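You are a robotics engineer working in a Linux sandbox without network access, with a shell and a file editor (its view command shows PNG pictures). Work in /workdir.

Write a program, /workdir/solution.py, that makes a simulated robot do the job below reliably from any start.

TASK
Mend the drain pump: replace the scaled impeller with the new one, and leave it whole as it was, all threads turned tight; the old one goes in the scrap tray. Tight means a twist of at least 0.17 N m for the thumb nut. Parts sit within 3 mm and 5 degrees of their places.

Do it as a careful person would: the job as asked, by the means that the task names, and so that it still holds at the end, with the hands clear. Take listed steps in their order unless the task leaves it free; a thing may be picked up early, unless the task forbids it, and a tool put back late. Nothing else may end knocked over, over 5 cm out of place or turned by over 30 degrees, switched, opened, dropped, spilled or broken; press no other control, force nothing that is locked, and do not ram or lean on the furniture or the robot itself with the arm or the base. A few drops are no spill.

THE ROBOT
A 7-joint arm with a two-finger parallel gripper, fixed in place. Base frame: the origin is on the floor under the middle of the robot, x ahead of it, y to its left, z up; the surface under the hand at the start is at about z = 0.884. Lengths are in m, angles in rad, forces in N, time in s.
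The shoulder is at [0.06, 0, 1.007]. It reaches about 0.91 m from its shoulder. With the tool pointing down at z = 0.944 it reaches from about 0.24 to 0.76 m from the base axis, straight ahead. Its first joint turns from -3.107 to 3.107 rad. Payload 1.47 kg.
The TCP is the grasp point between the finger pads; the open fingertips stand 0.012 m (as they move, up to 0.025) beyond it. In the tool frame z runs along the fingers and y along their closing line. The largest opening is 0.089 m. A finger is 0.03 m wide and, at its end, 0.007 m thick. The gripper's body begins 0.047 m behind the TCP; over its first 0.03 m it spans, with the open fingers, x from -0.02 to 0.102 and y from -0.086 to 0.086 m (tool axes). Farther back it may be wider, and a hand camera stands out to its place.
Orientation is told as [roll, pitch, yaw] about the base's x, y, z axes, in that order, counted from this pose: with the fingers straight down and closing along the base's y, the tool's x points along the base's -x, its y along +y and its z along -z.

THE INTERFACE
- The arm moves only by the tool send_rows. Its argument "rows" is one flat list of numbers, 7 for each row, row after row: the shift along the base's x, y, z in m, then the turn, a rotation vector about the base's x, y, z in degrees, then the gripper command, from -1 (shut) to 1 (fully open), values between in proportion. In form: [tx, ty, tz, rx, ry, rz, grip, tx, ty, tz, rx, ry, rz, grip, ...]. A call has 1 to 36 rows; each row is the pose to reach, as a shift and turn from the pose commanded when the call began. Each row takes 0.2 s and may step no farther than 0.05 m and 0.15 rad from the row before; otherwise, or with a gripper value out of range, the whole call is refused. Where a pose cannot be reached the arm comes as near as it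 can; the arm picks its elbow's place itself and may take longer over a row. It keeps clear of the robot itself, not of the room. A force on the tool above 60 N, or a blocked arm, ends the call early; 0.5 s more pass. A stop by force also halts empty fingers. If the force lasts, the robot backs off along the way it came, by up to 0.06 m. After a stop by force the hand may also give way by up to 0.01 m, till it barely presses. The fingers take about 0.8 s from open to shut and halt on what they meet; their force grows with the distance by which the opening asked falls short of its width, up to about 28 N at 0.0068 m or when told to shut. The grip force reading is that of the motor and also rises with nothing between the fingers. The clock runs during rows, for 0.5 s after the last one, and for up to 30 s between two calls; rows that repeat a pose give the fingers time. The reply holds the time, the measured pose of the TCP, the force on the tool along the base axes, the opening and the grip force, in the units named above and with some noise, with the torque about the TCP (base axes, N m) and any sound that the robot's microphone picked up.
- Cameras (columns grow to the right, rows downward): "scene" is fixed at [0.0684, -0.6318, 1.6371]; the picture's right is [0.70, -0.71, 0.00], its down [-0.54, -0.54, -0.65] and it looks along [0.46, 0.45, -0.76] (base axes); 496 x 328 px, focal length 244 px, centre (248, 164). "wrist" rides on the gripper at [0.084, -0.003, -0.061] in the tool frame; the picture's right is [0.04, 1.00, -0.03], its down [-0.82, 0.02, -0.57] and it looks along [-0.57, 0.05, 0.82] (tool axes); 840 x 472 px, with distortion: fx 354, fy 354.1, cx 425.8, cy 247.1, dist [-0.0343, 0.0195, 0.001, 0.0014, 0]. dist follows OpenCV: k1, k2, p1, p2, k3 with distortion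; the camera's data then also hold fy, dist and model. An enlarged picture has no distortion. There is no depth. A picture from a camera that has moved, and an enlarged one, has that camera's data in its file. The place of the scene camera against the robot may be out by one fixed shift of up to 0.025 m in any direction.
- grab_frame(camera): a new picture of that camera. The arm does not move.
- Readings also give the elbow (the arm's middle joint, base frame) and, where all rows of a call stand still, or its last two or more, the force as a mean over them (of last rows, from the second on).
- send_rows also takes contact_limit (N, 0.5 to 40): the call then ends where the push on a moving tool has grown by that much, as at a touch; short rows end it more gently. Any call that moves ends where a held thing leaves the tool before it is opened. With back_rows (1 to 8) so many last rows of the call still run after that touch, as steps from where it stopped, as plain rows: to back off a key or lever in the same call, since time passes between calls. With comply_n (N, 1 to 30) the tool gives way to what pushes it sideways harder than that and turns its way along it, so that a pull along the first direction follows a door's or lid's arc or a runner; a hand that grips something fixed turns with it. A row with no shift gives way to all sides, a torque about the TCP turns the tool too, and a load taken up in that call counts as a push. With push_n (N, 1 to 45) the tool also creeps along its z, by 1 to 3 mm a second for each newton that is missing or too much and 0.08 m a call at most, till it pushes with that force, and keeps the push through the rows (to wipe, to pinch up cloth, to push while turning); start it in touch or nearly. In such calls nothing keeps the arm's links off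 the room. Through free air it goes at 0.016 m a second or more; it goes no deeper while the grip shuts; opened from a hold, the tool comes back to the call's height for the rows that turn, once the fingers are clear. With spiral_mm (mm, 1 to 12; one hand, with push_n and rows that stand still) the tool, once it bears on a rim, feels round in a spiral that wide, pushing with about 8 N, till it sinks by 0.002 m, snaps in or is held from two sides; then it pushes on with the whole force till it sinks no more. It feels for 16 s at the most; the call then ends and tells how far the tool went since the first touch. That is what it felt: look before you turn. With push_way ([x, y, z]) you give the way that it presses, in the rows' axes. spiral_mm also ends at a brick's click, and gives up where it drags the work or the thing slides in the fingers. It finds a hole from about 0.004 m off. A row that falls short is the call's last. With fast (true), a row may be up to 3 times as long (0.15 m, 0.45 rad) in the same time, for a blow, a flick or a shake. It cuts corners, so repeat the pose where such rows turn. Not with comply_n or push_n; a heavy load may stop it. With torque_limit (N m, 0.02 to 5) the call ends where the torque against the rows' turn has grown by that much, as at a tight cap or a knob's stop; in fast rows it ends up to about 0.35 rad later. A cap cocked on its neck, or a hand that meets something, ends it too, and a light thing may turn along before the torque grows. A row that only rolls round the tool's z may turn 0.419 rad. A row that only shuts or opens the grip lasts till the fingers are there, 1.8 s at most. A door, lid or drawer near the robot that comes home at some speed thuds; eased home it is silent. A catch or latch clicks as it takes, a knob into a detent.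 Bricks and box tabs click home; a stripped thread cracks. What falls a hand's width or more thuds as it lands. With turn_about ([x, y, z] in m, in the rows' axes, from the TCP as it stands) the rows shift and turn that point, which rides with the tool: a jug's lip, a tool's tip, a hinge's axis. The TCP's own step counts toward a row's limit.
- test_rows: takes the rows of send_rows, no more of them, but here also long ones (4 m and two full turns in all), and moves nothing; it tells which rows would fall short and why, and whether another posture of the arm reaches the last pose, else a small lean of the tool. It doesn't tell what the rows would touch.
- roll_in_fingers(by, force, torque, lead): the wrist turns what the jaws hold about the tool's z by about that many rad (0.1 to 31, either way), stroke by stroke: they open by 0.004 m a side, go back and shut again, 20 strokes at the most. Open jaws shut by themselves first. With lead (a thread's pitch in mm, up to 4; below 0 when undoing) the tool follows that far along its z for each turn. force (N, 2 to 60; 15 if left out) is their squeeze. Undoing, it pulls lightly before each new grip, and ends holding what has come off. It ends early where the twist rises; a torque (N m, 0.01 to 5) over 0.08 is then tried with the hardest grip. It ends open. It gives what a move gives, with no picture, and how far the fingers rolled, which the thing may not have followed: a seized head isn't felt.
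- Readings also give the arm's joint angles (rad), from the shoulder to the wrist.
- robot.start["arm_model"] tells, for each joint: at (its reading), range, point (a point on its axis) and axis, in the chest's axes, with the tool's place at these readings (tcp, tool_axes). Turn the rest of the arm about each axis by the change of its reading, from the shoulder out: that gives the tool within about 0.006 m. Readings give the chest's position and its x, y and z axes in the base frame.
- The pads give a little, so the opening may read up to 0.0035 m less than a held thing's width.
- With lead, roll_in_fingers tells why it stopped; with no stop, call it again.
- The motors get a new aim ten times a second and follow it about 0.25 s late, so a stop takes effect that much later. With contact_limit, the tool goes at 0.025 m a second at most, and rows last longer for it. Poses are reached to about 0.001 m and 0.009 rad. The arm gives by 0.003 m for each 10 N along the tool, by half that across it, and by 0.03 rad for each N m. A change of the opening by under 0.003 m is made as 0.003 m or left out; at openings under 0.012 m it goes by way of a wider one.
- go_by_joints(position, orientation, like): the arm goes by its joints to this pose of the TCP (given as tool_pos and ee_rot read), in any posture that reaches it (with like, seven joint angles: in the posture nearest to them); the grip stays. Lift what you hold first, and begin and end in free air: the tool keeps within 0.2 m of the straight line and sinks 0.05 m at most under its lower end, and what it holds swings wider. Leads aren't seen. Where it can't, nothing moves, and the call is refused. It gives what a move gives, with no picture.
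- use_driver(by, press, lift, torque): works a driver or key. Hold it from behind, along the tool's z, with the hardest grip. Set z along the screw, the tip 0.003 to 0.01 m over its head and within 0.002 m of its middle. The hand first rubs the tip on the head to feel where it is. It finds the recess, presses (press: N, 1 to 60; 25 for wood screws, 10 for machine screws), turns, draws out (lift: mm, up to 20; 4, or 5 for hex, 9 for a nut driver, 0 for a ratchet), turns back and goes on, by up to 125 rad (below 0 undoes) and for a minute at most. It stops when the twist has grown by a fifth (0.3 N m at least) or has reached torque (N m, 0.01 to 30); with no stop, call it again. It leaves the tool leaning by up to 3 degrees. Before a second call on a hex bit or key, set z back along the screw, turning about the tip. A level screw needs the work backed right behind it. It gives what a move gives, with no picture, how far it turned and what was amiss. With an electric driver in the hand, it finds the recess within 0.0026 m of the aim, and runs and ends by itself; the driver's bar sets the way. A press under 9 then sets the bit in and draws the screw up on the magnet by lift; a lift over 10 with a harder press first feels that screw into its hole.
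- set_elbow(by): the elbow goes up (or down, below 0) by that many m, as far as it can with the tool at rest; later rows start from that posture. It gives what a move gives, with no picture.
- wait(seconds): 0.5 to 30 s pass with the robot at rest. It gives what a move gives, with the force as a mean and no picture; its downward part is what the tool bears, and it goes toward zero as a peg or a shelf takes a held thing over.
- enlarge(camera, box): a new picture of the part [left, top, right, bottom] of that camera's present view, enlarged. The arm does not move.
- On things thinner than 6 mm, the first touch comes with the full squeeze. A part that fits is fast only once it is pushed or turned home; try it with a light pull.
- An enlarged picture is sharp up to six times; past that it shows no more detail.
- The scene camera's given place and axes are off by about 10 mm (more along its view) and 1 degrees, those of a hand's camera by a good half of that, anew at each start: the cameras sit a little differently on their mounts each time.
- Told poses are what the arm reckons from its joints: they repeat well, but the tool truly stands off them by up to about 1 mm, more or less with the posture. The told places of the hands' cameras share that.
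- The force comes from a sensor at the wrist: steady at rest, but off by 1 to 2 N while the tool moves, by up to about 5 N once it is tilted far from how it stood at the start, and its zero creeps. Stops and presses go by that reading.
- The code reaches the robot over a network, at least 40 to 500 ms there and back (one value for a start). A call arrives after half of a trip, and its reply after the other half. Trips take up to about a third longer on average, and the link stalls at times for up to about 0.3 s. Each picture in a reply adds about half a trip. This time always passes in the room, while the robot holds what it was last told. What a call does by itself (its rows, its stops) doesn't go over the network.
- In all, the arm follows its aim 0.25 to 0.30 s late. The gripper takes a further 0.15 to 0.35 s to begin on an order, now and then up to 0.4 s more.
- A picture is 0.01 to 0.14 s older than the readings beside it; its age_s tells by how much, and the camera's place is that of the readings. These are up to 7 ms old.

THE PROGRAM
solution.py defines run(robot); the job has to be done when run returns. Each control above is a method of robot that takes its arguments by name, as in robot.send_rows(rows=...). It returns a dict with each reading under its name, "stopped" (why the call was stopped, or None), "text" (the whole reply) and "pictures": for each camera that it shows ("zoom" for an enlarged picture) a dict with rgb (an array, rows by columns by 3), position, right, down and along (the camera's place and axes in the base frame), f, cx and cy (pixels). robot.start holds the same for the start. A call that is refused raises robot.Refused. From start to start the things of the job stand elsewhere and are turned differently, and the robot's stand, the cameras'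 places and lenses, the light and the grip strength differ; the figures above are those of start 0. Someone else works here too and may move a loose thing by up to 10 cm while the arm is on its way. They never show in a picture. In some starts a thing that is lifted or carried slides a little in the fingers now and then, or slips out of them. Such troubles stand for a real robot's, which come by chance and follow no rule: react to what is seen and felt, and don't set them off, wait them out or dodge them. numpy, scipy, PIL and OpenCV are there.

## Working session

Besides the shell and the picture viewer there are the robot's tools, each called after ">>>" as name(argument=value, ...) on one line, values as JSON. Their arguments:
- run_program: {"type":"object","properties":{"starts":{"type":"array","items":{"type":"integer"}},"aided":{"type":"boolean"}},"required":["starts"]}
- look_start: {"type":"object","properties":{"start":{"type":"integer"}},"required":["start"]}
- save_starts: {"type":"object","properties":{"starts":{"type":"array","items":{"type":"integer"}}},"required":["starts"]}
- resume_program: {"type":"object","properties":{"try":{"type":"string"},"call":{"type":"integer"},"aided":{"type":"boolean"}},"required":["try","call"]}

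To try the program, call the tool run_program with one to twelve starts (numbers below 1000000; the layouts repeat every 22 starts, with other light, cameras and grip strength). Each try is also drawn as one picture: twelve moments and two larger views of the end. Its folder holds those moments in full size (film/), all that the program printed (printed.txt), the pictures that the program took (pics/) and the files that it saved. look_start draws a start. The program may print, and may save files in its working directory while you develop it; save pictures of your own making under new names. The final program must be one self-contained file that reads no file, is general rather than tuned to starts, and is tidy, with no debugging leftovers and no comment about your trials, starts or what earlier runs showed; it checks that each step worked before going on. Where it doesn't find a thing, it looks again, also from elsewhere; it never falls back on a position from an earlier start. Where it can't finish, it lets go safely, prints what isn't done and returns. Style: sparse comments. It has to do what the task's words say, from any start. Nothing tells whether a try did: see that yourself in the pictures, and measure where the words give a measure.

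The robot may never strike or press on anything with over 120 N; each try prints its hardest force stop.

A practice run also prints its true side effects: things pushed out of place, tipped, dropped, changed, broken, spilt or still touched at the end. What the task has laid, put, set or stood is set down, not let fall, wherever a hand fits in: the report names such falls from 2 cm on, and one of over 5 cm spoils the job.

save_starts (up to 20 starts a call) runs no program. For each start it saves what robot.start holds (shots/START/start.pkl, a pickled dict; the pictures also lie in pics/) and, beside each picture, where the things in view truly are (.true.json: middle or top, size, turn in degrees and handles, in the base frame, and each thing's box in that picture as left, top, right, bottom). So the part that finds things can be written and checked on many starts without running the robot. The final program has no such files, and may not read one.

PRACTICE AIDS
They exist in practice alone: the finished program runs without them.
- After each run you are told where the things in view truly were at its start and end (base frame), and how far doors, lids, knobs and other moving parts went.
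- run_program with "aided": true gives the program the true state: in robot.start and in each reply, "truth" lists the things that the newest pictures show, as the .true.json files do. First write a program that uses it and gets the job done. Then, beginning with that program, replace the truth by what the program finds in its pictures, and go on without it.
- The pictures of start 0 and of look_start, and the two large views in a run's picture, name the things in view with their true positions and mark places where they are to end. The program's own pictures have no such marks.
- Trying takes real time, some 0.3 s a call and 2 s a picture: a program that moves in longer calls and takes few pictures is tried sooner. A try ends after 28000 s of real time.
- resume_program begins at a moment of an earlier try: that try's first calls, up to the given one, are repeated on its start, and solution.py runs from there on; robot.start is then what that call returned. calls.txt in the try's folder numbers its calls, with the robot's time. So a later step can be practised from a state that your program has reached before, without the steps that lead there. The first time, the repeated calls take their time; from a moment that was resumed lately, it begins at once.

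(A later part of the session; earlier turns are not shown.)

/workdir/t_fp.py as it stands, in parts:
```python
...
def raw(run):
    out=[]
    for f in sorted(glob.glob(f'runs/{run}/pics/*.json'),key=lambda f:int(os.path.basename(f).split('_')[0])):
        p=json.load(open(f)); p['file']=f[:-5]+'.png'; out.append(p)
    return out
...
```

>>> run_program(starts=[400,401,402,403,404,405,406,407,408,409,410])

```text
start 400: the program ran to its end; ended at 2072 s after 1210 calls; force stops 0; side effects: none; picture: runs/042_start400/film.png
truly, at the start (base frame, m): new impeller middle [0.583, -0.258, 0.889], turned -177.0 degrees; pump housing middle [0.483, -0.355, 0.953], turned -135.0 degrees; clamp plate middle [0.501, -0.373, 0.966], turned -135.0 degrees; thumb nut middle [0.521, -0.393, 0.974], turned -135.0 degrees; thumb nut middle [0.505, -0.332, 0.975], turned -5.0 degrees; thumb nut middle [0.461, -0.377, 0.975], turned -80.0 degrees; pump scrap top [0.382, -0.539, 0.883], turned -43.0 degrees; scrap tray middle [0.382, -0.539, 0.892], turned -43.0 degrees
truly, at the end (base frame, m): pump housing middle [0.483, -0.354, 0.953], turned -134.0 degrees; clamp plate middle [0.503, -0.372, 0.966], turned -135.0 degrees; thumb nut middle [0.523, -0.392, 0.974], turned 76.0 degrees; thumb nut middle [0.506, -0.332, 0.974], turned 33.0 degrees; thumb nut middle [0.462, -0.377, 0.974], turned 21.0 degrees; scaled impeller middle [0.384, -0.536, 0.893], turned 129.0 degrees; pump scrap top [0.384, -0.541, 0.883], turned -43.0 degrees; pump motor middle [0.497, -0.367, 0.926], turned -135.0 degrees; pump parts board middle [0.482, -0.372, 0.875], turned -132.0 degrees
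truly, parts that move: lantern battery lid turns from 0 (shut) to 85 (open) degrees: -0 at the start, -0 to -0 on the way, -0 at the end; lantern switch turns from 0 (shut) to 60 (open) degrees: -0 at the start, -0 to -0 on the way, -0 at the end; battery drawer slides from 0 (shut) to 400 (open) mm: 66.9 at the start, 66.9 to 66.9 on the way, 66.9 at the end
Trying again: the shaft cap is not where it was
The pump is mended.

start 401: the program ran to its end; ended at 1518 s after 851 calls; force stops 0; side effects: none; picture: runs/042_start401/film.png
truly, at the start (base frame, m): new impeller middle [0.493, -0.498, 0.907], turned 94.0 degrees; pump housing middle [0.348, -0.519, 0.971], turned -144.0 degrees; clamp plate middle [0.363, -0.54, 0.984], turned -144.0 degrees; thumb nut middle [0.38, -0.563, 0.993], turned -144.0 degrees; thumb nut middle [0.374, -0.501, 0.993], turned -144.0 degrees; thumb nut middle [0.322, -0.537, 0.994], turned 76.0 degrees; pump scrap top [0.235, -0.688, 0.901], turned 37.0 degrees; rechargeable battery middle [0.649, -0.329, 0.9], turned -158.0 degrees
truly, at the end (base frame, m): pump housing middle [0.348, -0.52, 0.971], turned -144.0 degrees; clamp plate middle [0.363, -0.541, 0.984], turned -145.0 degrees; thumb nut middle [0.38, -0.564, 0.993], turned -30.0 degrees; thumb nut middle [0.373, -0.501, 0.993], turned 143.0 degrees; thumb nut middle [0.322, -0.538, 0.993], turned 86.0 degrees; scaled impeller middle [0.236, -0.683, 0.911], turned 115.0 degrees; pump scrap top [0.235, -0.689, 0.901], turned 37.0 degrees; pump motor middle [0.358, -0.534, 0.944], turned -144.0 degrees; pump parts board middle [0.37, -0.535, 0.893], turned -149.0 degrees
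truly, parts that move: lantern battery lid turns from 0 (shut) to 85 (open) degrees: -0 at the start, -0 to -0 on the way, -0 at the end; lantern switch turns from 0 (shut) to 60 (open) degrees: -0 at the start, -0 to -0 on the way, -0 at the end
Trying again: the shaft cap is not where it was
The pump is mended.

start 402: the program ran to its end; ended at 1788 s after 855 calls; force stops 0; side effects: none; picture: runs/042_start402/film.png
truly, at the start (base frame, m): new impeller middle [0.434, -0.381, 0.908], turned 173.0 degrees; pump housing middle [0.479, -0.452, 0.976], turned -154.0 degrees; clamp plate middle [0.49, -0.476, 0.99], turned -154.0 degrees; shaft cap middle [0.487, -0.469, 0.977], turned -154.0 degrees; thumb nut middle [0.504, -0.504, 0.999], turned -154.0 degrees; thumb nut middle [0.508, -0.437, 0.999], turned 90.0 degrees; thumb nut middle [0.449, -0.466, 0.999], turned -36.0 degrees; pump scrap top [0.328, -0.614, 0.902], turned -56.0 degrees; pump motor middle [0.487, -0.469, 0.947], turned -154.0 degrees; scrap tray middle [0.328, -0.614, 0.911], turned -56.0 degrees
truly, at the end (base frame, m): pump housing middle [0.476, -0.449, 0.976], turned -155.0 degrees; clamp plate middle [0.488, -0.474, 0.99], turned -155.0 degrees; shaft cap middle [0.485, -0.466, 0.977], turned -150.0 degrees; thumb nut middle [0.501, -0.501, 0.999], turned 113.0 degrees; thumb nut middle [0.507, -0.435, 0.999], turned 65.0 degrees; thumb nut middle [0.447, -0.463, 0.999], turned -128.0 degrees; scaled impeller middle [0.331, -0.609, 0.912], turned 122.0 degrees; pump scrap top [0.329, -0.615, 0.902], turned -57.0 degrees; pump motor middle [0.485, -0.466, 0.947], turned -155.0 degrees; pump parts board middle [0.49, -0.465, 0.894], turned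 -147.0 degrees; scrap tray middle [0.329, -0.615, 0.911], turned -57.0 degrees
truly, parts that move: lantern switch turns from 0 (shut) to 60 (open) degrees: -0 at the start, -0 to -0 on the way, -0 at the end
The pump is mended.

start 403: the program ran to its end; ended at 1690 s after 903 calls; force stops 0; side effects: none; picture: runs/042_start403/film.png
truly, at the start (base frame, m): new impeller middle [0.635, -0.128, 0.89], turned 12.0 degrees; pump housing middle [0.567, -0.229, 0.955], turned -117.0 degrees; clamp plate middle [0.59, -0.24, 0.968], turned -117.0 degrees; thumb nut middle [0.616, -0.253, 0.976], turned -117.0 degrees; thumb nut middle [0.581, -0.2, 0.977], turned -33.0 degrees; thumb nut middle [0.552, -0.257, 0.976], turned -117.0 degrees; pump scrap top [0.616, -0.431, 0.885], turned -105.0 degrees; pump motor middle [0.583, -0.237, 0.927], turned -117.0 degrees
truly, at the end (base frame, m): pump housing middle [0.567, -0.229, 0.955], turned -117.0 degrees; clamp plate middle [0.59, -0.24, 0.968], turned -117.0 degrees; thumb nut middle [0.615, -0.253, 0.976], turned 41.0 degrees; thumb nut middle [0.58, -0.2, 0.976], turned 107.0 degrees; thumb nut middle [0.552, -0.257, 0.976], turned -105.0 degrees; scaled impeller middle [0.617, -0.427, 0.894], turned 151.0 degrees; pump scrap top [0.619, -0.432, 0.885], turned -105.0 degrees; pump motor middle [0.582, -0.237, 0.927], turned -117.0 degrees; pump parts board middle [0.599, -0.219, 0.876], turned -103.0 degrees
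truly, parts that move: lantern battery lid turns from 0 (shut) to 85 (open) degrees: -0 at the start, -0 to -0 on the way, -0 at the end; lantern switch turns from 0 (shut) to 60 (open) degrees: -0 at the start, -0 to -0 on the way, -0 at the end
Trying again: the clamp plate clings to the housing
The pump is mended.

start 404: the program ran to its end; ended at 1768 s after 1062 calls; force stops 0; side effects: none; picture: runs/042_start404/film.png
truly, at the start (base frame, m): new impeller middle [0.633, -0.088, 0.898], turned -40.0 degrees; pump housing middle [0.546, -0.21, 0.964], turned -128.0 degrees; clamp plate middle [0.567, -0.226, 0.977], turned -128.0 degrees; thumb nut middle [0.59, -0.244, 0.987], turned 57.0 degrees; thumb nut middle [0.566, -0.184, 0.986], turned -69.0 degrees; thumb nut middle [0.526, -0.235, 0.986], turned -128.0 degrees; pump scrap top [0.472, -0.416, 0.893], turned 51.0 degrees; scrap tray middle [0.472, -0.416, 0.901], turned 51.0 degrees; face flannel middle [0.257, -0.597, 0.883], its own corners [[0.245, -0.454, 0.883], [0.117, -0.604, 0.883], [0.267, -0.734, 0.883], [0.395, -0.583, 0.883]], 100% lying open; pump motor middle [0.561, -0.221, 0.936], turned -128.0 degrees; pump parts board middle [0.549, -0.239, 0.885], turned -127.0 degrees
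truly, at the end (base frame, m): pump housing middle [0.547, -0.211, 0.964], turned -128.0 degrees; clamp plate middle [0.568, -0.227, 0.977], turned -129.0 degrees; thumb nut middle [0.59, -0.246, 0.985], turned 110.0 degrees; thumb nut middle [0.567, -0.186, 0.985], turned 125.0 degrees; thumb nut middle [0.526, -0.236, 0.985], turned -114.0 degrees; scaled impeller middle [0.473, -0.413, 0.902], turned 143.0 degrees; pump scrap top [0.474, -0.417, 0.893], turned 51.0 degrees; pump motor middle [0.561, -0.222, 0.936], turned -129.0 degrees; pump parts board middle [0.551, -0.24, 0.885], turned -127.0 degrees; scrap tray middle [0.474, -0.417, 0.901], turned 51.0 degrees
truly, parts that move: peg drawer slides from 0 (shut) to 400 (open) mm: 0 at the start, 0 to 0 on the way, 0 at the end; lantern switch turns from 0 (shut) to 60 (open) degrees: -0 at the start, -0 to -0 on the way, -0 at the end; lantern battery lid turns from 0 (shut) to 85 (open) degrees: -0 at the start, -0 to -0 on the way, -0 at the end
Trying again: the thumb nut is not where it was
The pump is mended.

start 405: the program ran to its end; ended at 2110 s after 1110 calls; force stops 0; side effects: none; picture: runs/042_start405/film.png
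truly, at the start (base frame, m): new impeller middle [0.669, 0.063, 0.907], turned -98.0 degrees; pump housing middle [0.648, -0.056, 0.975], turned -102.0 degrees; clamp plate middle [0.674, -0.062, 0.989], turned -102.0 degrees; thumb nut middle [0.704, -0.068, 0.998], turned -94.0 degrees; thumb nut middle [0.654, -0.023, 0.999], turned 64.0 degrees; thumb nut middle [0.641, -0.089, 0.998], turned -102.0 degrees; pump scrap top [0.708, -0.273, 0.901], turned -1.0 degrees; pump motor middle [0.667, -0.06, 0.946], turned -102.0 degrees; pump parts board middle [0.656, -0.076, 0.892], turned -91.0 degrees
truly, at the end (base frame, m): pump housing middle [0.646, -0.056, 0.975], turned -102.0 degrees; clamp plate middle [0.673, -0.061, 0.989], turned -102.0 degrees; shaft cap middle [0.664, -0.06, 0.976], turned 21.0 degrees; thumb nut middle [0.702, -0.068, 0.997], turned -170.0 degrees; thumb nut middle [0.652, -0.023, 0.998], turned 105.0 degrees; thumb nut middle [0.638, -0.089, 0.997], turned 131.0 degrees; scaled impeller middle [0.707, -0.27, 0.911], turned 166.0 degrees; pump scrap top [0.712, -0.274, 0.901], turned -1.0 degrees; pump motor middle [0.664, -0.06, 0.946], turned -102.0 degrees; pump parts board middle [0.66, -0.076, 0.892], turned -91.0 degrees
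truly, parts that move: peg drawer slides from 0 (shut) to 400 (open) mm: 60.9 at the start, 60.9 to 60.9 on the way, 60.9 at the end; lantern battery lid turns from 0 (shut) to 85 (open) degrees: -0 at the start, -0 to -0 on the way, -0 at the end; lantern switch turns from 0 (shut) to 60 (open) degrees: -0 at the start, -0 to -0 on the way, -0 at the end
Trying again: the clamp plate clings to the housing
Trying again: the shaft cap is not where it was
The pump is mended.

start 406: the program ran to its end; ended at 1931 s after 1195 calls; force stops 0; side effects: none; picture: runs/042_start406/film.png
truly, at the start (base frame, m): new impeller middle [0.719, 0.155, 0.901], turned -43.0 degrees; pump housing middle [0.597, 0.051, 0.967], turned -81.0 degrees; clamp plate middle [0.622, 0.055, 0.98], turned -81.0 degrees; thumb nut middle [0.652, 0.06, 0.989], turned -103.0 degrees; thumb nut middle [0.591, 0.083, 0.99], turned 29.0 degrees; thumb nut middle [0.601, 0.019, 0.99], turned 24.0 degrees; pump scrap top [0.706, -0.108, 0.895], turned -81.0 degrees; pump motor middle [0.615, 0.054, 0.939], turned -81.0 degrees; pump parts board middle [0.634, 0.07, 0.887], turned -84.0 degrees
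truly, at the end (base frame, m): pump housing middle [0.597, 0.05, 0.967], turned -81.0 degrees; clamp plate middle [0.623, 0.054, 0.98], turned -82.0 degrees; thumb nut middle [0.651, 0.058, 0.988], turned 13.0 degrees; thumb nut middle [0.591, 0.082, 0.989], turned -82.0 degrees; thumb nut middle [0.601, 0.018, 0.988], turned -150.0 degrees; scaled impeller middle [0.705, -0.104, 0.905], turned 179.0 degrees; pump scrap top [0.71, -0.107, 0.895], turned -81.0 degrees; pump motor middle [0.615, 0.053, 0.939], turned -82.0 degrees; pump parts board middle [0.637, 0.07, 0.887], turned -84.0 degrees
truly, parts that move: lantern battery lid turns from 0 (shut) to 85 (open) degrees: -0 at the start, -0 to -0 on the way, -0 at the end; lantern switch turns from 0 (shut) to 60 (open) degrees: -0 at the start, -0 to -0 on the way, -0 at the end
Trying again: the new impeller is not where it was
The pump is mended.

start 407: the program ran to its end; ended at 1830 s after 1068 calls; force stops 0; side effects: none; picture: runs/042_start407/film.png
truly, at the start (base frame, m): new impeller middle [0.536, -0.157, 0.89], turned -101.0 degrees; pump housing middle [0.636, -0.167, 0.955], turned -80.0 degrees; clamp plate middle [0.661, -0.162, 0.969], turned -80.0 degrees; thumb nut middle [0.69, -0.157, 0.978], turned -33.0 degrees; thumb nut middle [0.63, -0.135, 0.977], turned -80.0 degrees; thumb nut middle [0.642, -0.198, 0.977], turned -80.0 degrees; pump scrap top [0.671, -0.344, 0.885], turned 6.0 degrees
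truly, at the end (base frame, m): pump housing middle [0.636, -0.167, 0.955], turned -82.0 degrees; clamp plate middle [0.661, -0.163, 0.969], turned -80.0 degrees; thumb nut middle [0.69, -0.158, 0.977], turned 60.0 degrees; thumb nut middle [0.63, -0.136, 0.977], turned -110.0 degrees; thumb nut middle [0.641, -0.199, 0.977], turned -155.0 degrees; scaled impeller middle [0.67, -0.339, 0.894], turned 159.0 degrees; pump scrap top [0.673, -0.344, 0.885], turned 6.0 degrees; pump motor middle [0.654, -0.164, 0.928], turned -80.0 degrees; pump parts board middle [0.646, -0.153, 0.877], turned -95.0 degrees
truly, parts that move: lantern battery lid turns from 0 (shut) to 85 (open) degrees: -0 at the start, -0 to -0 on the way, -0 at the end
Trying again: the hand was stopped on its way (stopped in row 14: the held thing left the tool; the commanded pose is now the measured one)
Trying again: the thumb nut is not where it was
The pump is mended.

start 408: the program ran to its end; ended at 1720 s after 970 calls; force stops 0; side effects: none; picture: runs/042_start408/film.png
truly, at the start (base frame, m): new impeller middle [0.653, -0.315, 0.899], turned 32.0 degrees; pump housing middle [0.515, -0.389, 0.964], turned -140.0 degrees; clamp plate middle [0.532, -0.408, 0.977], turned -140.0 degrees; thumb nut middle [0.551, -0.43, 0.985], turned -140.0 degrees; thumb nut middle [0.539, -0.368, 0.986], turned -148.0 degrees; thumb nut middle [0.491, -0.409, 0.986], turned -178.0 degrees; pump scrap top [0.436, -0.55, 0.894], turned 45.0 degrees
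truly, at the end (base frame, m): pump housing middle [0.514, -0.388, 0.964], turned -140.0 degrees; clamp plate middle [0.531, -0.407, 0.977], turned -139.0 degrees; thumb nut middle [0.549, -0.429, 0.985], turned -40.0 degrees; thumb nut middle [0.538, -0.367, 0.985], turned 16.0 degrees; thumb nut middle [0.49, -0.408, 0.985], turned -14.0 degrees; scaled impeller middle [0.439, -0.546, 0.903], turned 133.0 degrees; pump scrap top [0.438, -0.552, 0.894], turned 44.0 degrees; pump motor middle [0.525, -0.401, 0.936], turned -140.0 degrees; pump parts board middle [0.532, -0.384, 0.885], turned -136.0 degrees; scrap tray middle [0.438, -0.552, 0.902], turned 44.0 degrees
truly, parts that move: lantern battery lid turns from 0 (shut) to 85 (open) degrees: -0 at the start, -0 to -0 on the way, -0 at the end; lantern switch turns from 0 (shut) to 60 (open) degrees: -0 at the start, -0 to -0 on the way, -0 at the end
The pump is mended.

start 409: the program ran to its end; ended at 1553 s after 918 calls; force stops 0; side effects: none; picture: runs/042_start409/film.png
truly, at the start (base frame, m): new impeller middle [0.451, -0.28, 0.894], turned 90.0 degrees; pump housing middle [0.439, -0.429, 0.961], turned -131.0 degrees; clamp plate middle [0.459, -0.446, 0.974], turned -131.0 degrees; thumb nut middle [0.482, -0.466, 0.983], turned 97.0 degrees; thumb nut middle [0.461, -0.404, 0.984], turned -5.0 degrees; thumb nut middle [0.418, -0.454, 0.983], turned -131.0 degrees; pump scrap top [0.342, -0.602, 0.888], turned -136.0 degrees
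truly, at the end (base frame, m): pump housing middle [0.44, -0.429, 0.961], turned -130.0 degrees; clamp plate middle [0.461, -0.446, 0.974], turned -130.0 degrees; thumb nut middle [0.484, -0.465, 0.983], turned 162.0 degrees; thumb nut middle [0.462, -0.403, 0.983], turned 8.0 degrees; thumb nut middle [0.419, -0.453, 0.983], turned -120.0 degrees; scaled impeller middle [0.344, -0.596, 0.898], turned 122.0 degrees; pump scrap top [0.343, -0.602, 0.888], turned -136.0 degrees; pump motor middle [0.455, -0.441, 0.932], turned -131.0 degrees; pump parts board middle [0.458, -0.417, 0.88], turned -135.0 degrees
truly, parts that move: lantern battery lid turns from 0 (shut) to 85 (open) degrees: -0 at the start, -0 to -0 on the way, -0 at the end; lantern switch turns from 0 (shut) to 60 (open) degrees: -0 at the start, -0 to -0 on the way, -0 at the end
The pump is mended.

start 410: the program ran to its end; ended at 1582 s after 982 calls; force stops 0; side effects: none; picture: runs/042_start410/film.png
truly, at the start (base frame, m): new impeller middle [0.538, -0.291, 0.901], turned 75.0 degrees; pump housing middle [0.496, -0.4, 0.965], turned -118.0 degrees; clamp plate middle [0.518, -0.412, 0.978], turned -118.0 degrees; thumb nut middle [0.543, -0.425, 0.986], turned 70.0 degrees; thumb nut middle [0.51, -0.373, 0.986], turned 167.0 degrees; thumb nut middle [0.481, -0.428, 0.987], turned -52.0 degrees; pump scrap top [0.444, -0.603, 0.896], turned 52.0 degrees
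truly, at the end (base frame, m): pump housing middle [0.496, -0.399, 0.965], turned -117.0 degrees; clamp plate middle [0.518, -0.411, 0.978], turned -117.0 degrees; thumb nut middle [0.544, -0.425, 0.986], turned -16.0 degrees; thumb nut middle [0.51, -0.372, 0.986], turned 73.0 degrees; thumb nut middle [0.482, -0.428, 0.986], turned 148.0 degrees; scaled impeller middle [0.444, -0.599, 0.905], turned 131.0 degrees; pump scrap top [0.445, -0.604, 0.896], turned 52.0 degrees; pump motor middle [0.512, -0.408, 0.938], turned -117.0 degrees; pump parts board middle [0.534, -0.42, 0.888], turned -133.0 degrees
truly, parts that move: lantern battery lid turns from 0 (shut) to 85 (open) degrees: -0 at the start, -0 to -0 on the way, -0 at the end
Trying again: the clamp plate clings to the housing
Trying again: the thumb nut is not where it was
The pump is mended.
```

```bash
cd /workdir && cat t_end.py && cat t_m.py && ls runs/042_start400 && head -30 runs/042_start400/calls.txt
```

```text
import sys, glob, cv2, numpy as np
import core
run=sys.argv[1]; ends=[]; ins=[]
for d in sorted(glob.glob(f'runs/{run}_start*')):
    f=cv2.imread(d+'/film.png'); e=cv2.resize(f[620:980,640:1280],(426,240),interpolation=cv2.INTER_AREA)
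    cv2.putText(e,d[-3:],(3,16),0,.6,(0,0,255),2); ends.append(e)
    Z=sorted(glob.glob(d+'/pics/*zoom.png'),key=lambda p:int(p.split('/')[-1].split('_')[0]))
    best=(0,Z[-1])
    for p in Z[len(Z)//4:]:
        im=cv2.resize(cv2.imread(p),None,fx=.4,fy=.4,interpolation=cv2.INTER_AREA)[...,::-1].astype(np.float32)
        g=cv2.blur(core.green(im),(25,25)); r=(core.red(im)*(im[...,1]<.42*im[...,0]))
        s=float((g*r).sum())
        if s>best[0]: best=(s,p)
    for p in (best[1],Z[-1]):
        im=cv2.rotate(cv2.imread(p),cv2.ROTATE_180); im=cv2.resize(im[:,140:700],(213,180),interpolation=cv2.INTER_AREA); cv2.putText(im,d[-3:],(3,14),0,.5,(0,0,255)); ins.append(im)
cv2.imwrite('view/a.png',np.vstack([np.hstack(ends[i:i+3]) for i in range(0,12,3)]))
cv2.imwrite('view/b.png',np.vstack([np.hstack(ins[i:i+6]) for i in range(0,24,6)]))
"""python t_m.py run lo hi [step]: montage of a clean run's pictures by call number."""
from t_fp import *
run=sys.argv[1]; P=raw(run)[2:]
calls=[l.split() for l in open(f'runs/{run}/calls.txt')]; N=[(int(c[0]),c[1]) for c in calls if c[3] in('grab_frame','enlarge')]
assert len(N)==len(P),(len(N),len(P))
if len(sys.argv)==2: print([n for (n,t),p in zip(N,P) if 'wrist' in p['file']]); sys.exit()
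ims=[]
for a in sys.argv[2:]:
    lo,hi=map(int,a.split(':'))
    for (n,t),p in zip(N,P):
        if lo<=n<=hi:
            im=cv2.rotate(cv2.imread(p['file']),cv2.ROTATE_180); im=cv2.resize(im[:,140:700],(224,189),interpolation=cv2.INTER_AREA); cv2.putText(im,f'{n}',(3,14),0,.5,(0,0,255)); ims.append(im)
ims+=[0*ims[0]]*(-len(ims)%6)
cv2.imwrite('view/a.png',np.vstack([np.hstack(ims[i:i+6]) for i in range(0,len(ims),6)][:7])); print(len(ims))
calls.txt
film
film.png
pics
printed.txt
solution.py
1 2.0 s go_by_joints
2 2.1 s grab_frame
3 4.3 s send_rows
4 4.5 s enlarge
5 6.5 s send_rows
6 6.7 s enlarge
7 8.7 s send_rows
8 8.8 s enlarge
9 10.8 s send_rows
10 10.9 s enlarge
11 12.9 s send_rows
12 13.1 s enlarge
13 14.7 s send_rows
14 14.9 s enlarge
15 16.9 s send_rows
16 20.1 s send_rows
17 21.5 s send_rows
18 23.6 s send_rows
19 23.8 s enlarge
20 25.4 s send_rows
21 29.8 s send_rows
22 30.0 s grab_frame
23 31.6 s send_rows
24 31.9 s grab_frame
25 32.2 s enlarge
26 36.7 s send_rows
27 36.9 s enlarge
28 38.3 s send_rows
29 43.1 s send_rows
30 43.2 s grab_frame
```

```bash
cd /workdir && cmp solution.py runs/042_start400/solution.py && echo same && sed -i 's/^cv2.imwrite(.view\/a.png.,np.vstack(\[np.hstack(ends/ends+=[0*ends[0]]*(12-len(ends)); ins+=[0*ins[0]]*(24-len(ins))\n&/' t_end.py && tail -4 t_end.py && python t_end.py 042 && ls -la view/a.png view/b.png
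```

```text
same
        im=cv2.rotate(cv2.imread(p),cv2.ROTATE_180); im=cv2.resize(im[:,140:700],(213,180),interpolation=cv2.INTER_AREA); cv2.putText(im,d[-3:],(3,14),0,.5,(0,0,255)); ins.append(im)
ends+=[0*ends[0]]*(12-len(ends)); ins+=[0*ins[0]]*(24-len(ins))
cv2.imwrite('view/a.png',np.vstack([np.hstack(ends[i:i+3]) for i in range(0,12,3)]))
cv2.imwrite('view/b.png',np.vstack([np.hstack(ins[i:i+6]) for i in range(0,24,6)]))
-rw-r--r-- 1 agent agent 1624883 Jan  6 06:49 view/a.png
-rw-r--r-- 1 agent agent 1255432 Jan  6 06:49 view/b.png
```

View /workdir/view/a.png

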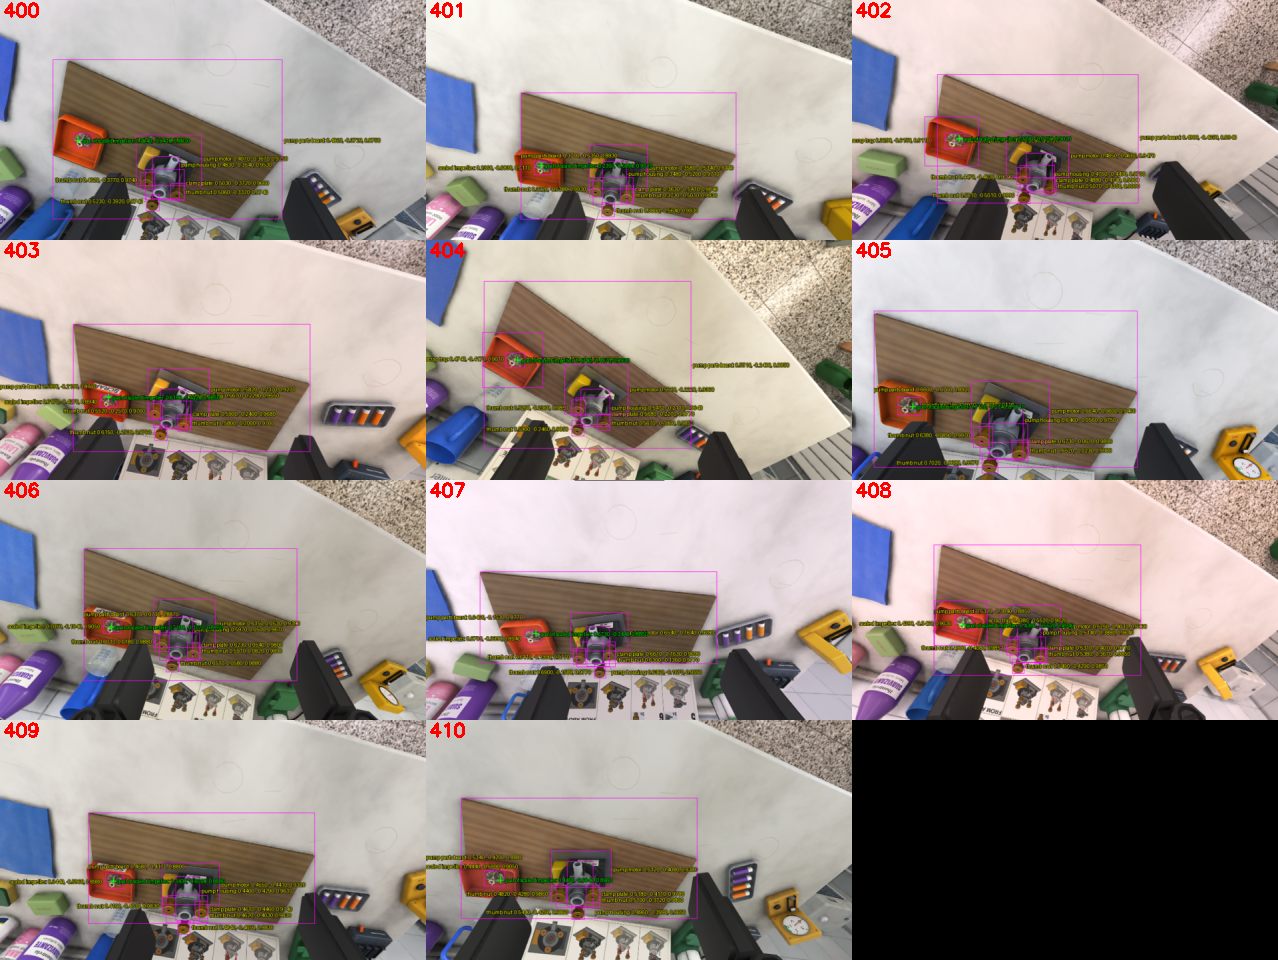

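View /workdir/view/b.png

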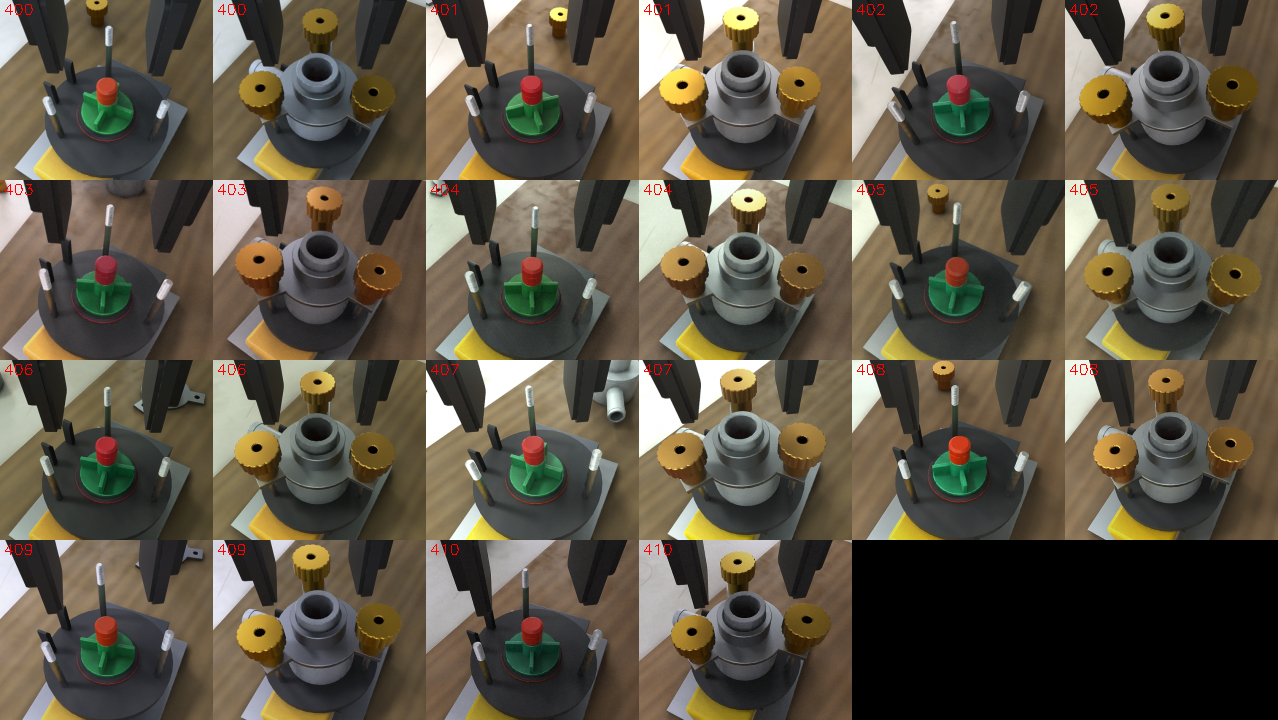

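```bash
cd /workdir && for s in 400 401 402 403 404 405 406 407 408 409 410; do echo -n "$s: "; python t_m.py 042_start$s; cat runs/042_start$s/printed.txt | sed 's/^/     /'; done; grep -v -E "^[0-9]+ [0-9.]+ s [a-z_]+$" runs/042_start4*/calls.txt | head
```

```text
400: [2, 22, 24, 30, 90, 150, 205, 225, 245, 265, 275, 285, 288, 291, 318, 324, 326, 378, 403, 430, 474, 527, 571, 1197]
     Trying again: the shaft cap is not where it was
     The pump is mended.
401: [2, 20, 22, 29, 96, 167, 217, 238, 257, 277, 287, 297, 300, 303, 329, 335, 337, 392, 430, 473, 547, 591, 638, 838]
     Trying again: the shaft cap is not where it was
     The pump is mended.
402: [2, 5, 23, 25, 31, 124, 184, 244, 264, 283, 303, 313, 323, 326, 329, 355, 402, 428, 456, 516, 563, 610, 820]
     The pump is mended.
403: [2, 20, 22, 28, 101, 156, 216, 229, 248, 268, 278, 288, 291, 294, 320, 362, 387, 480, 563, 637, 890]
     Trying again: the clamp plate clings to the housing
     The pump is mended.
404: [2, 21, 23, 29, 91, 156, 227, 247, 266, 285, 295, 305, 308, 311, 339, 380, 406, 434, 440, 442, 495, 548, 598, 1049]
     Trying again: the thumb nut is not where it was
     The pump is mended.
405: [2, 21, 23, 29, 95, 150, 210, 223, 245, 264, 274, 284, 287, 290, 322, 328, 330, 379, 405, 452, 499, 546, 1086]
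     Trying again: the clamp plate clings to the housing
     Trying again: the shaft cap is not where it was
     The pump is mended.
406: [2, 21, 23, 32, 87, 138, 187, 207, 227, 247, 257, 267, 270, 273, 279, 281, 313, 361, 386, 410, 453, 496, 539, 1160]
     Trying again: the new impeller is not where it was
     The pump is mended.
407: [2, 21, 23, 29, 88, 153, 212, 214, 237, 257, 276, 295, 305, 315, 318, 321, 350, 402, 426, 478, 525, 575, 581, 583, 646, 1055]
     Trying again: the hand was stopped on its way (stopped in row 14: the held thing left the tool; the commanded pose is now the measured one)
     Trying again: the thumb nut is not where it was
     The pump is mended.
408: [2, 21, 23, 29, 110, 175, 240, 260, 280, 299, 309, 319, 322, 325, 350, 398, 427, 451, 501, 550, 600, 935]
     The pump is mended.
409: [2, 21, 23, 29, 88, 143, 203, 224, 243, 262, 272, 282, 285, 288, 321, 362, 387, 411, 455, 502, 546, 905]
     The pump is mended.
410: [2, 21, 23, 29, 85, 140, 189, 202, 221, 241, 251, 261, 264, 267, 296, 345, 371, 415, 457, 463, 465, 511, 969]
     Trying again: the clamp plate clings to the housing
     Trying again: the thumb nut is not where it was
     The pump is mended.
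```

```bash
cd /workdir && cat > t_ev.py <<'E'
from t_fp import *
def pics(run):
    P=raw(run)[2:]
    calls=[l.split() for l in open(f'runs/{run}/calls.txt')]; N=[int(c[0]) for c in calls if c[3] in('grab_frame','enlarge')]
    return dict(zip(N,P))
ims=[]
for s,a,b in ((400,318,326),(401,329,337),(404,434,442),(405,322,330),(406,273,281),(407,575,583),(410,457,465),(407,153,214)):
    P=pics(f'042_start{s}')
    for n in (a,b):
        im=cv2.rotate(cv2.imread(P[n]['file']),cv2.ROTATE_180); im=cv2.resize(im[:,60:780],(400,262),interpolation=cv2.INTER_AREA); cv2.putText(im,f'{s}:{n}',(3,14),0,.5,(0,0,255)); ims.append(im)
cv2.imwrite('view/c.png',np.vstack([np.hstack(ims[i:i+4]) for i in range(0,16,4)]))
E
python t_ev.py && python t_m.py 042_start407 200:237
```

```text
12
```

View /workdir/view/c.png

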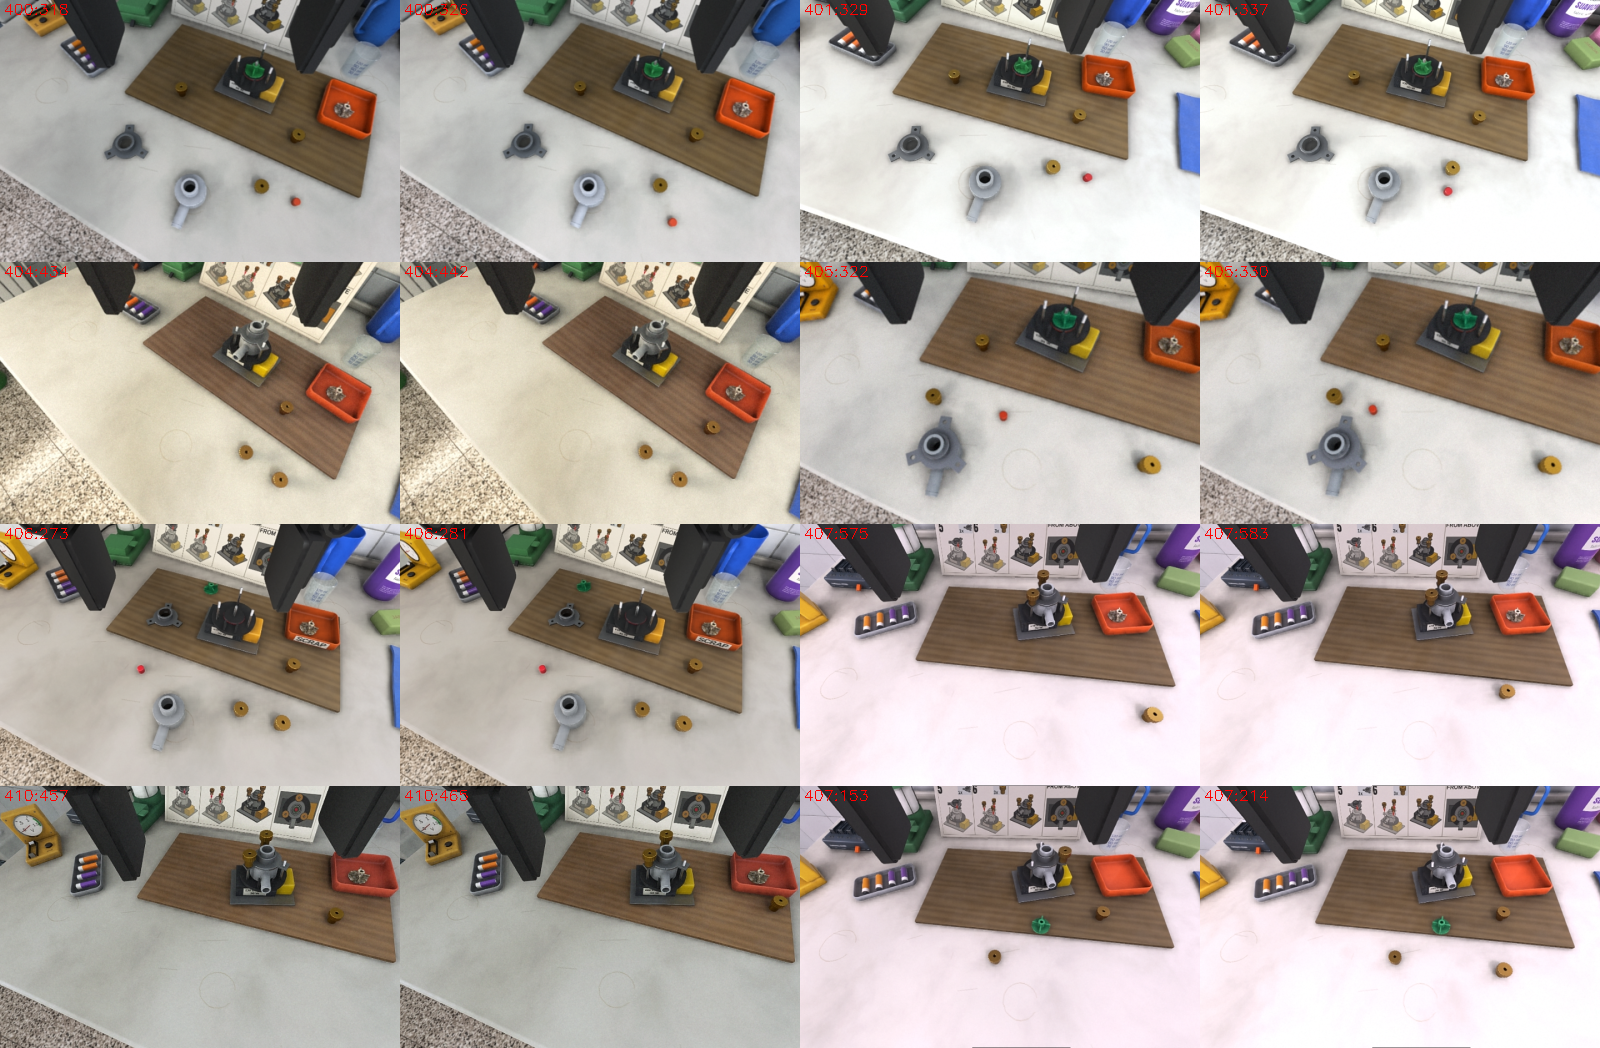

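View /workdir/view/a.png

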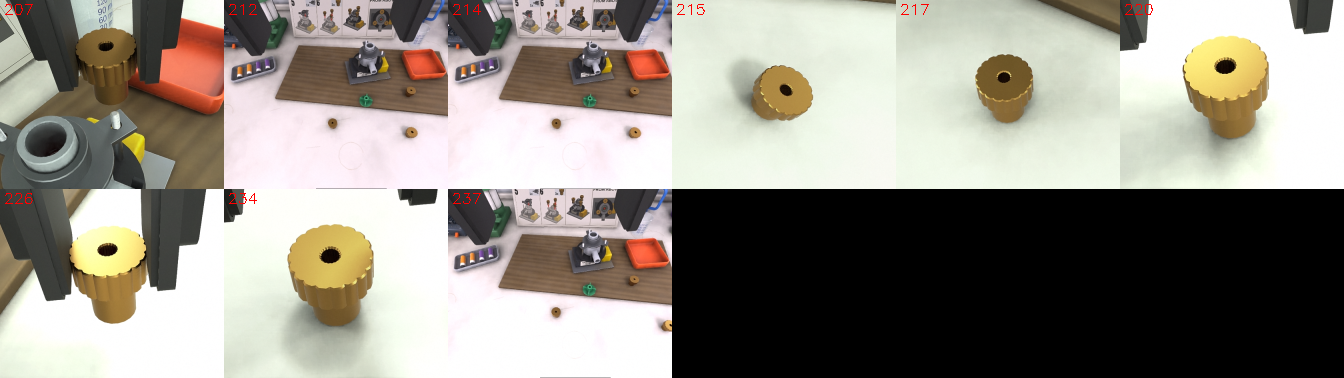

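```bash
cd /workdir && cmp solution.py runs/042_start410/solution.py && echo "identical to the version that was run" && python -m py_compile solution.py && wc -l solution.py && grep -nE "^(import|from) " solution.py; grep -nE "open\(|pickle|truth|imwrite|np\.(save|load)" solution.py; grep -n "print(" solution.py; grep -n "#" solution.py
```

```text
identical to the version that was run
1855 solution.py
2:import itertools
3:from collections import namedtuple
4:from dataclasses import dataclass
6:import cv2
7:import numpy as np
8:from scipy import ndimage
9:from scipy.optimize import least_squares, minimize
10:from scipy.spatial.transform import Rotation
1455:                print(f"Trying again: {trouble}")
1847:        print("The pump is mended.")
1849:        print(f"Giving up: {trouble}. Not done: {'; '.join(step[0] for step in left)}.")
1855:            print(f"The hand is not clear yet: {trouble}")
158:# The pump at its usual size: heights are over the board that it stands on.
161:BORE_SINK = 0.0005  # the dark of a nut's bore begins this far under its face
163:BENCH = 0.889  # about where to look for the board
482:    colour: object  # that tells it from its surroundings
483:    tint: object  # that it has in any light
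484:    seat: np.ndarray  # of its foot, from the motor's foot
485:    entry: float  # how far over its seat it first meets the pump
486:    grip: np.ndarray  # height of the fingertips on it, and its width there
487:    side_grips: np.ndarray  # heights and widths where it is taken when it has fallen over, the best first
488:    tilts: tuple  # in which it can come to rest, in degrees
489:    weight: float = 1.8  # at the most, in newtons
490:    push: float = 0.0  # that takes it home
491:    keyed: bool = False  # whether it has to be turned like the motor
494:    fit: Fit = None  # where it was last seen off the pump
495:    tried: tuple = ()  # grasps with which the hand has failed to get it
496:    wound: float = 0.0  # how far a nut has been turned onto its stud
519:            # On its side the housing rolls till the outlet touches the ground.
575:FINGER = 0.0244  # from the TCP to the tips of nearly shut fingers
576:PAD = 0.015  # half the width of a finger
579:GIVE = 0.0005  # of the arm along the tool, for each newton
580:# The hand as boxes: along the tool's x, outward from a pad's face, and back from the tips.
758:        # After a stop the commanded pose is unknown: it is learnt again from readings in free air.
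794:# Angle of the last joint, and how far the tips stand back from the nuts and over them. The last five are spares.
1158:MARGIN = 0.01  # by which the fingers open wider than a part
1159:STEEPEST = 1.15  # lean of the hand near the table, away from its camera
1160:# The offset goes from the part's foot to the tips; the play is how far the pads may shift along it.
1332:        # One sight tells little of the distance, so a small shift is taken to be a slide along the fingers.
1380:            # Laid with its top to one side, it can be taken the right way round next time.
1390:            # If the part topples, the hand has to lean the other way to take it again.
1417:NUT_GAP = 0.0315  # opening that clears a nut
1419:PITCH = 0.0007 / (2 * np.pi)  # rise of a nut for each radian
1420:TIGHT, TIGHT_ENOUGH = 0.28, 0.21  # N m
1426:    free_turn = 0.0  # of a nut from the tip of its stud to short of the plate, as learnt in undoing them
```

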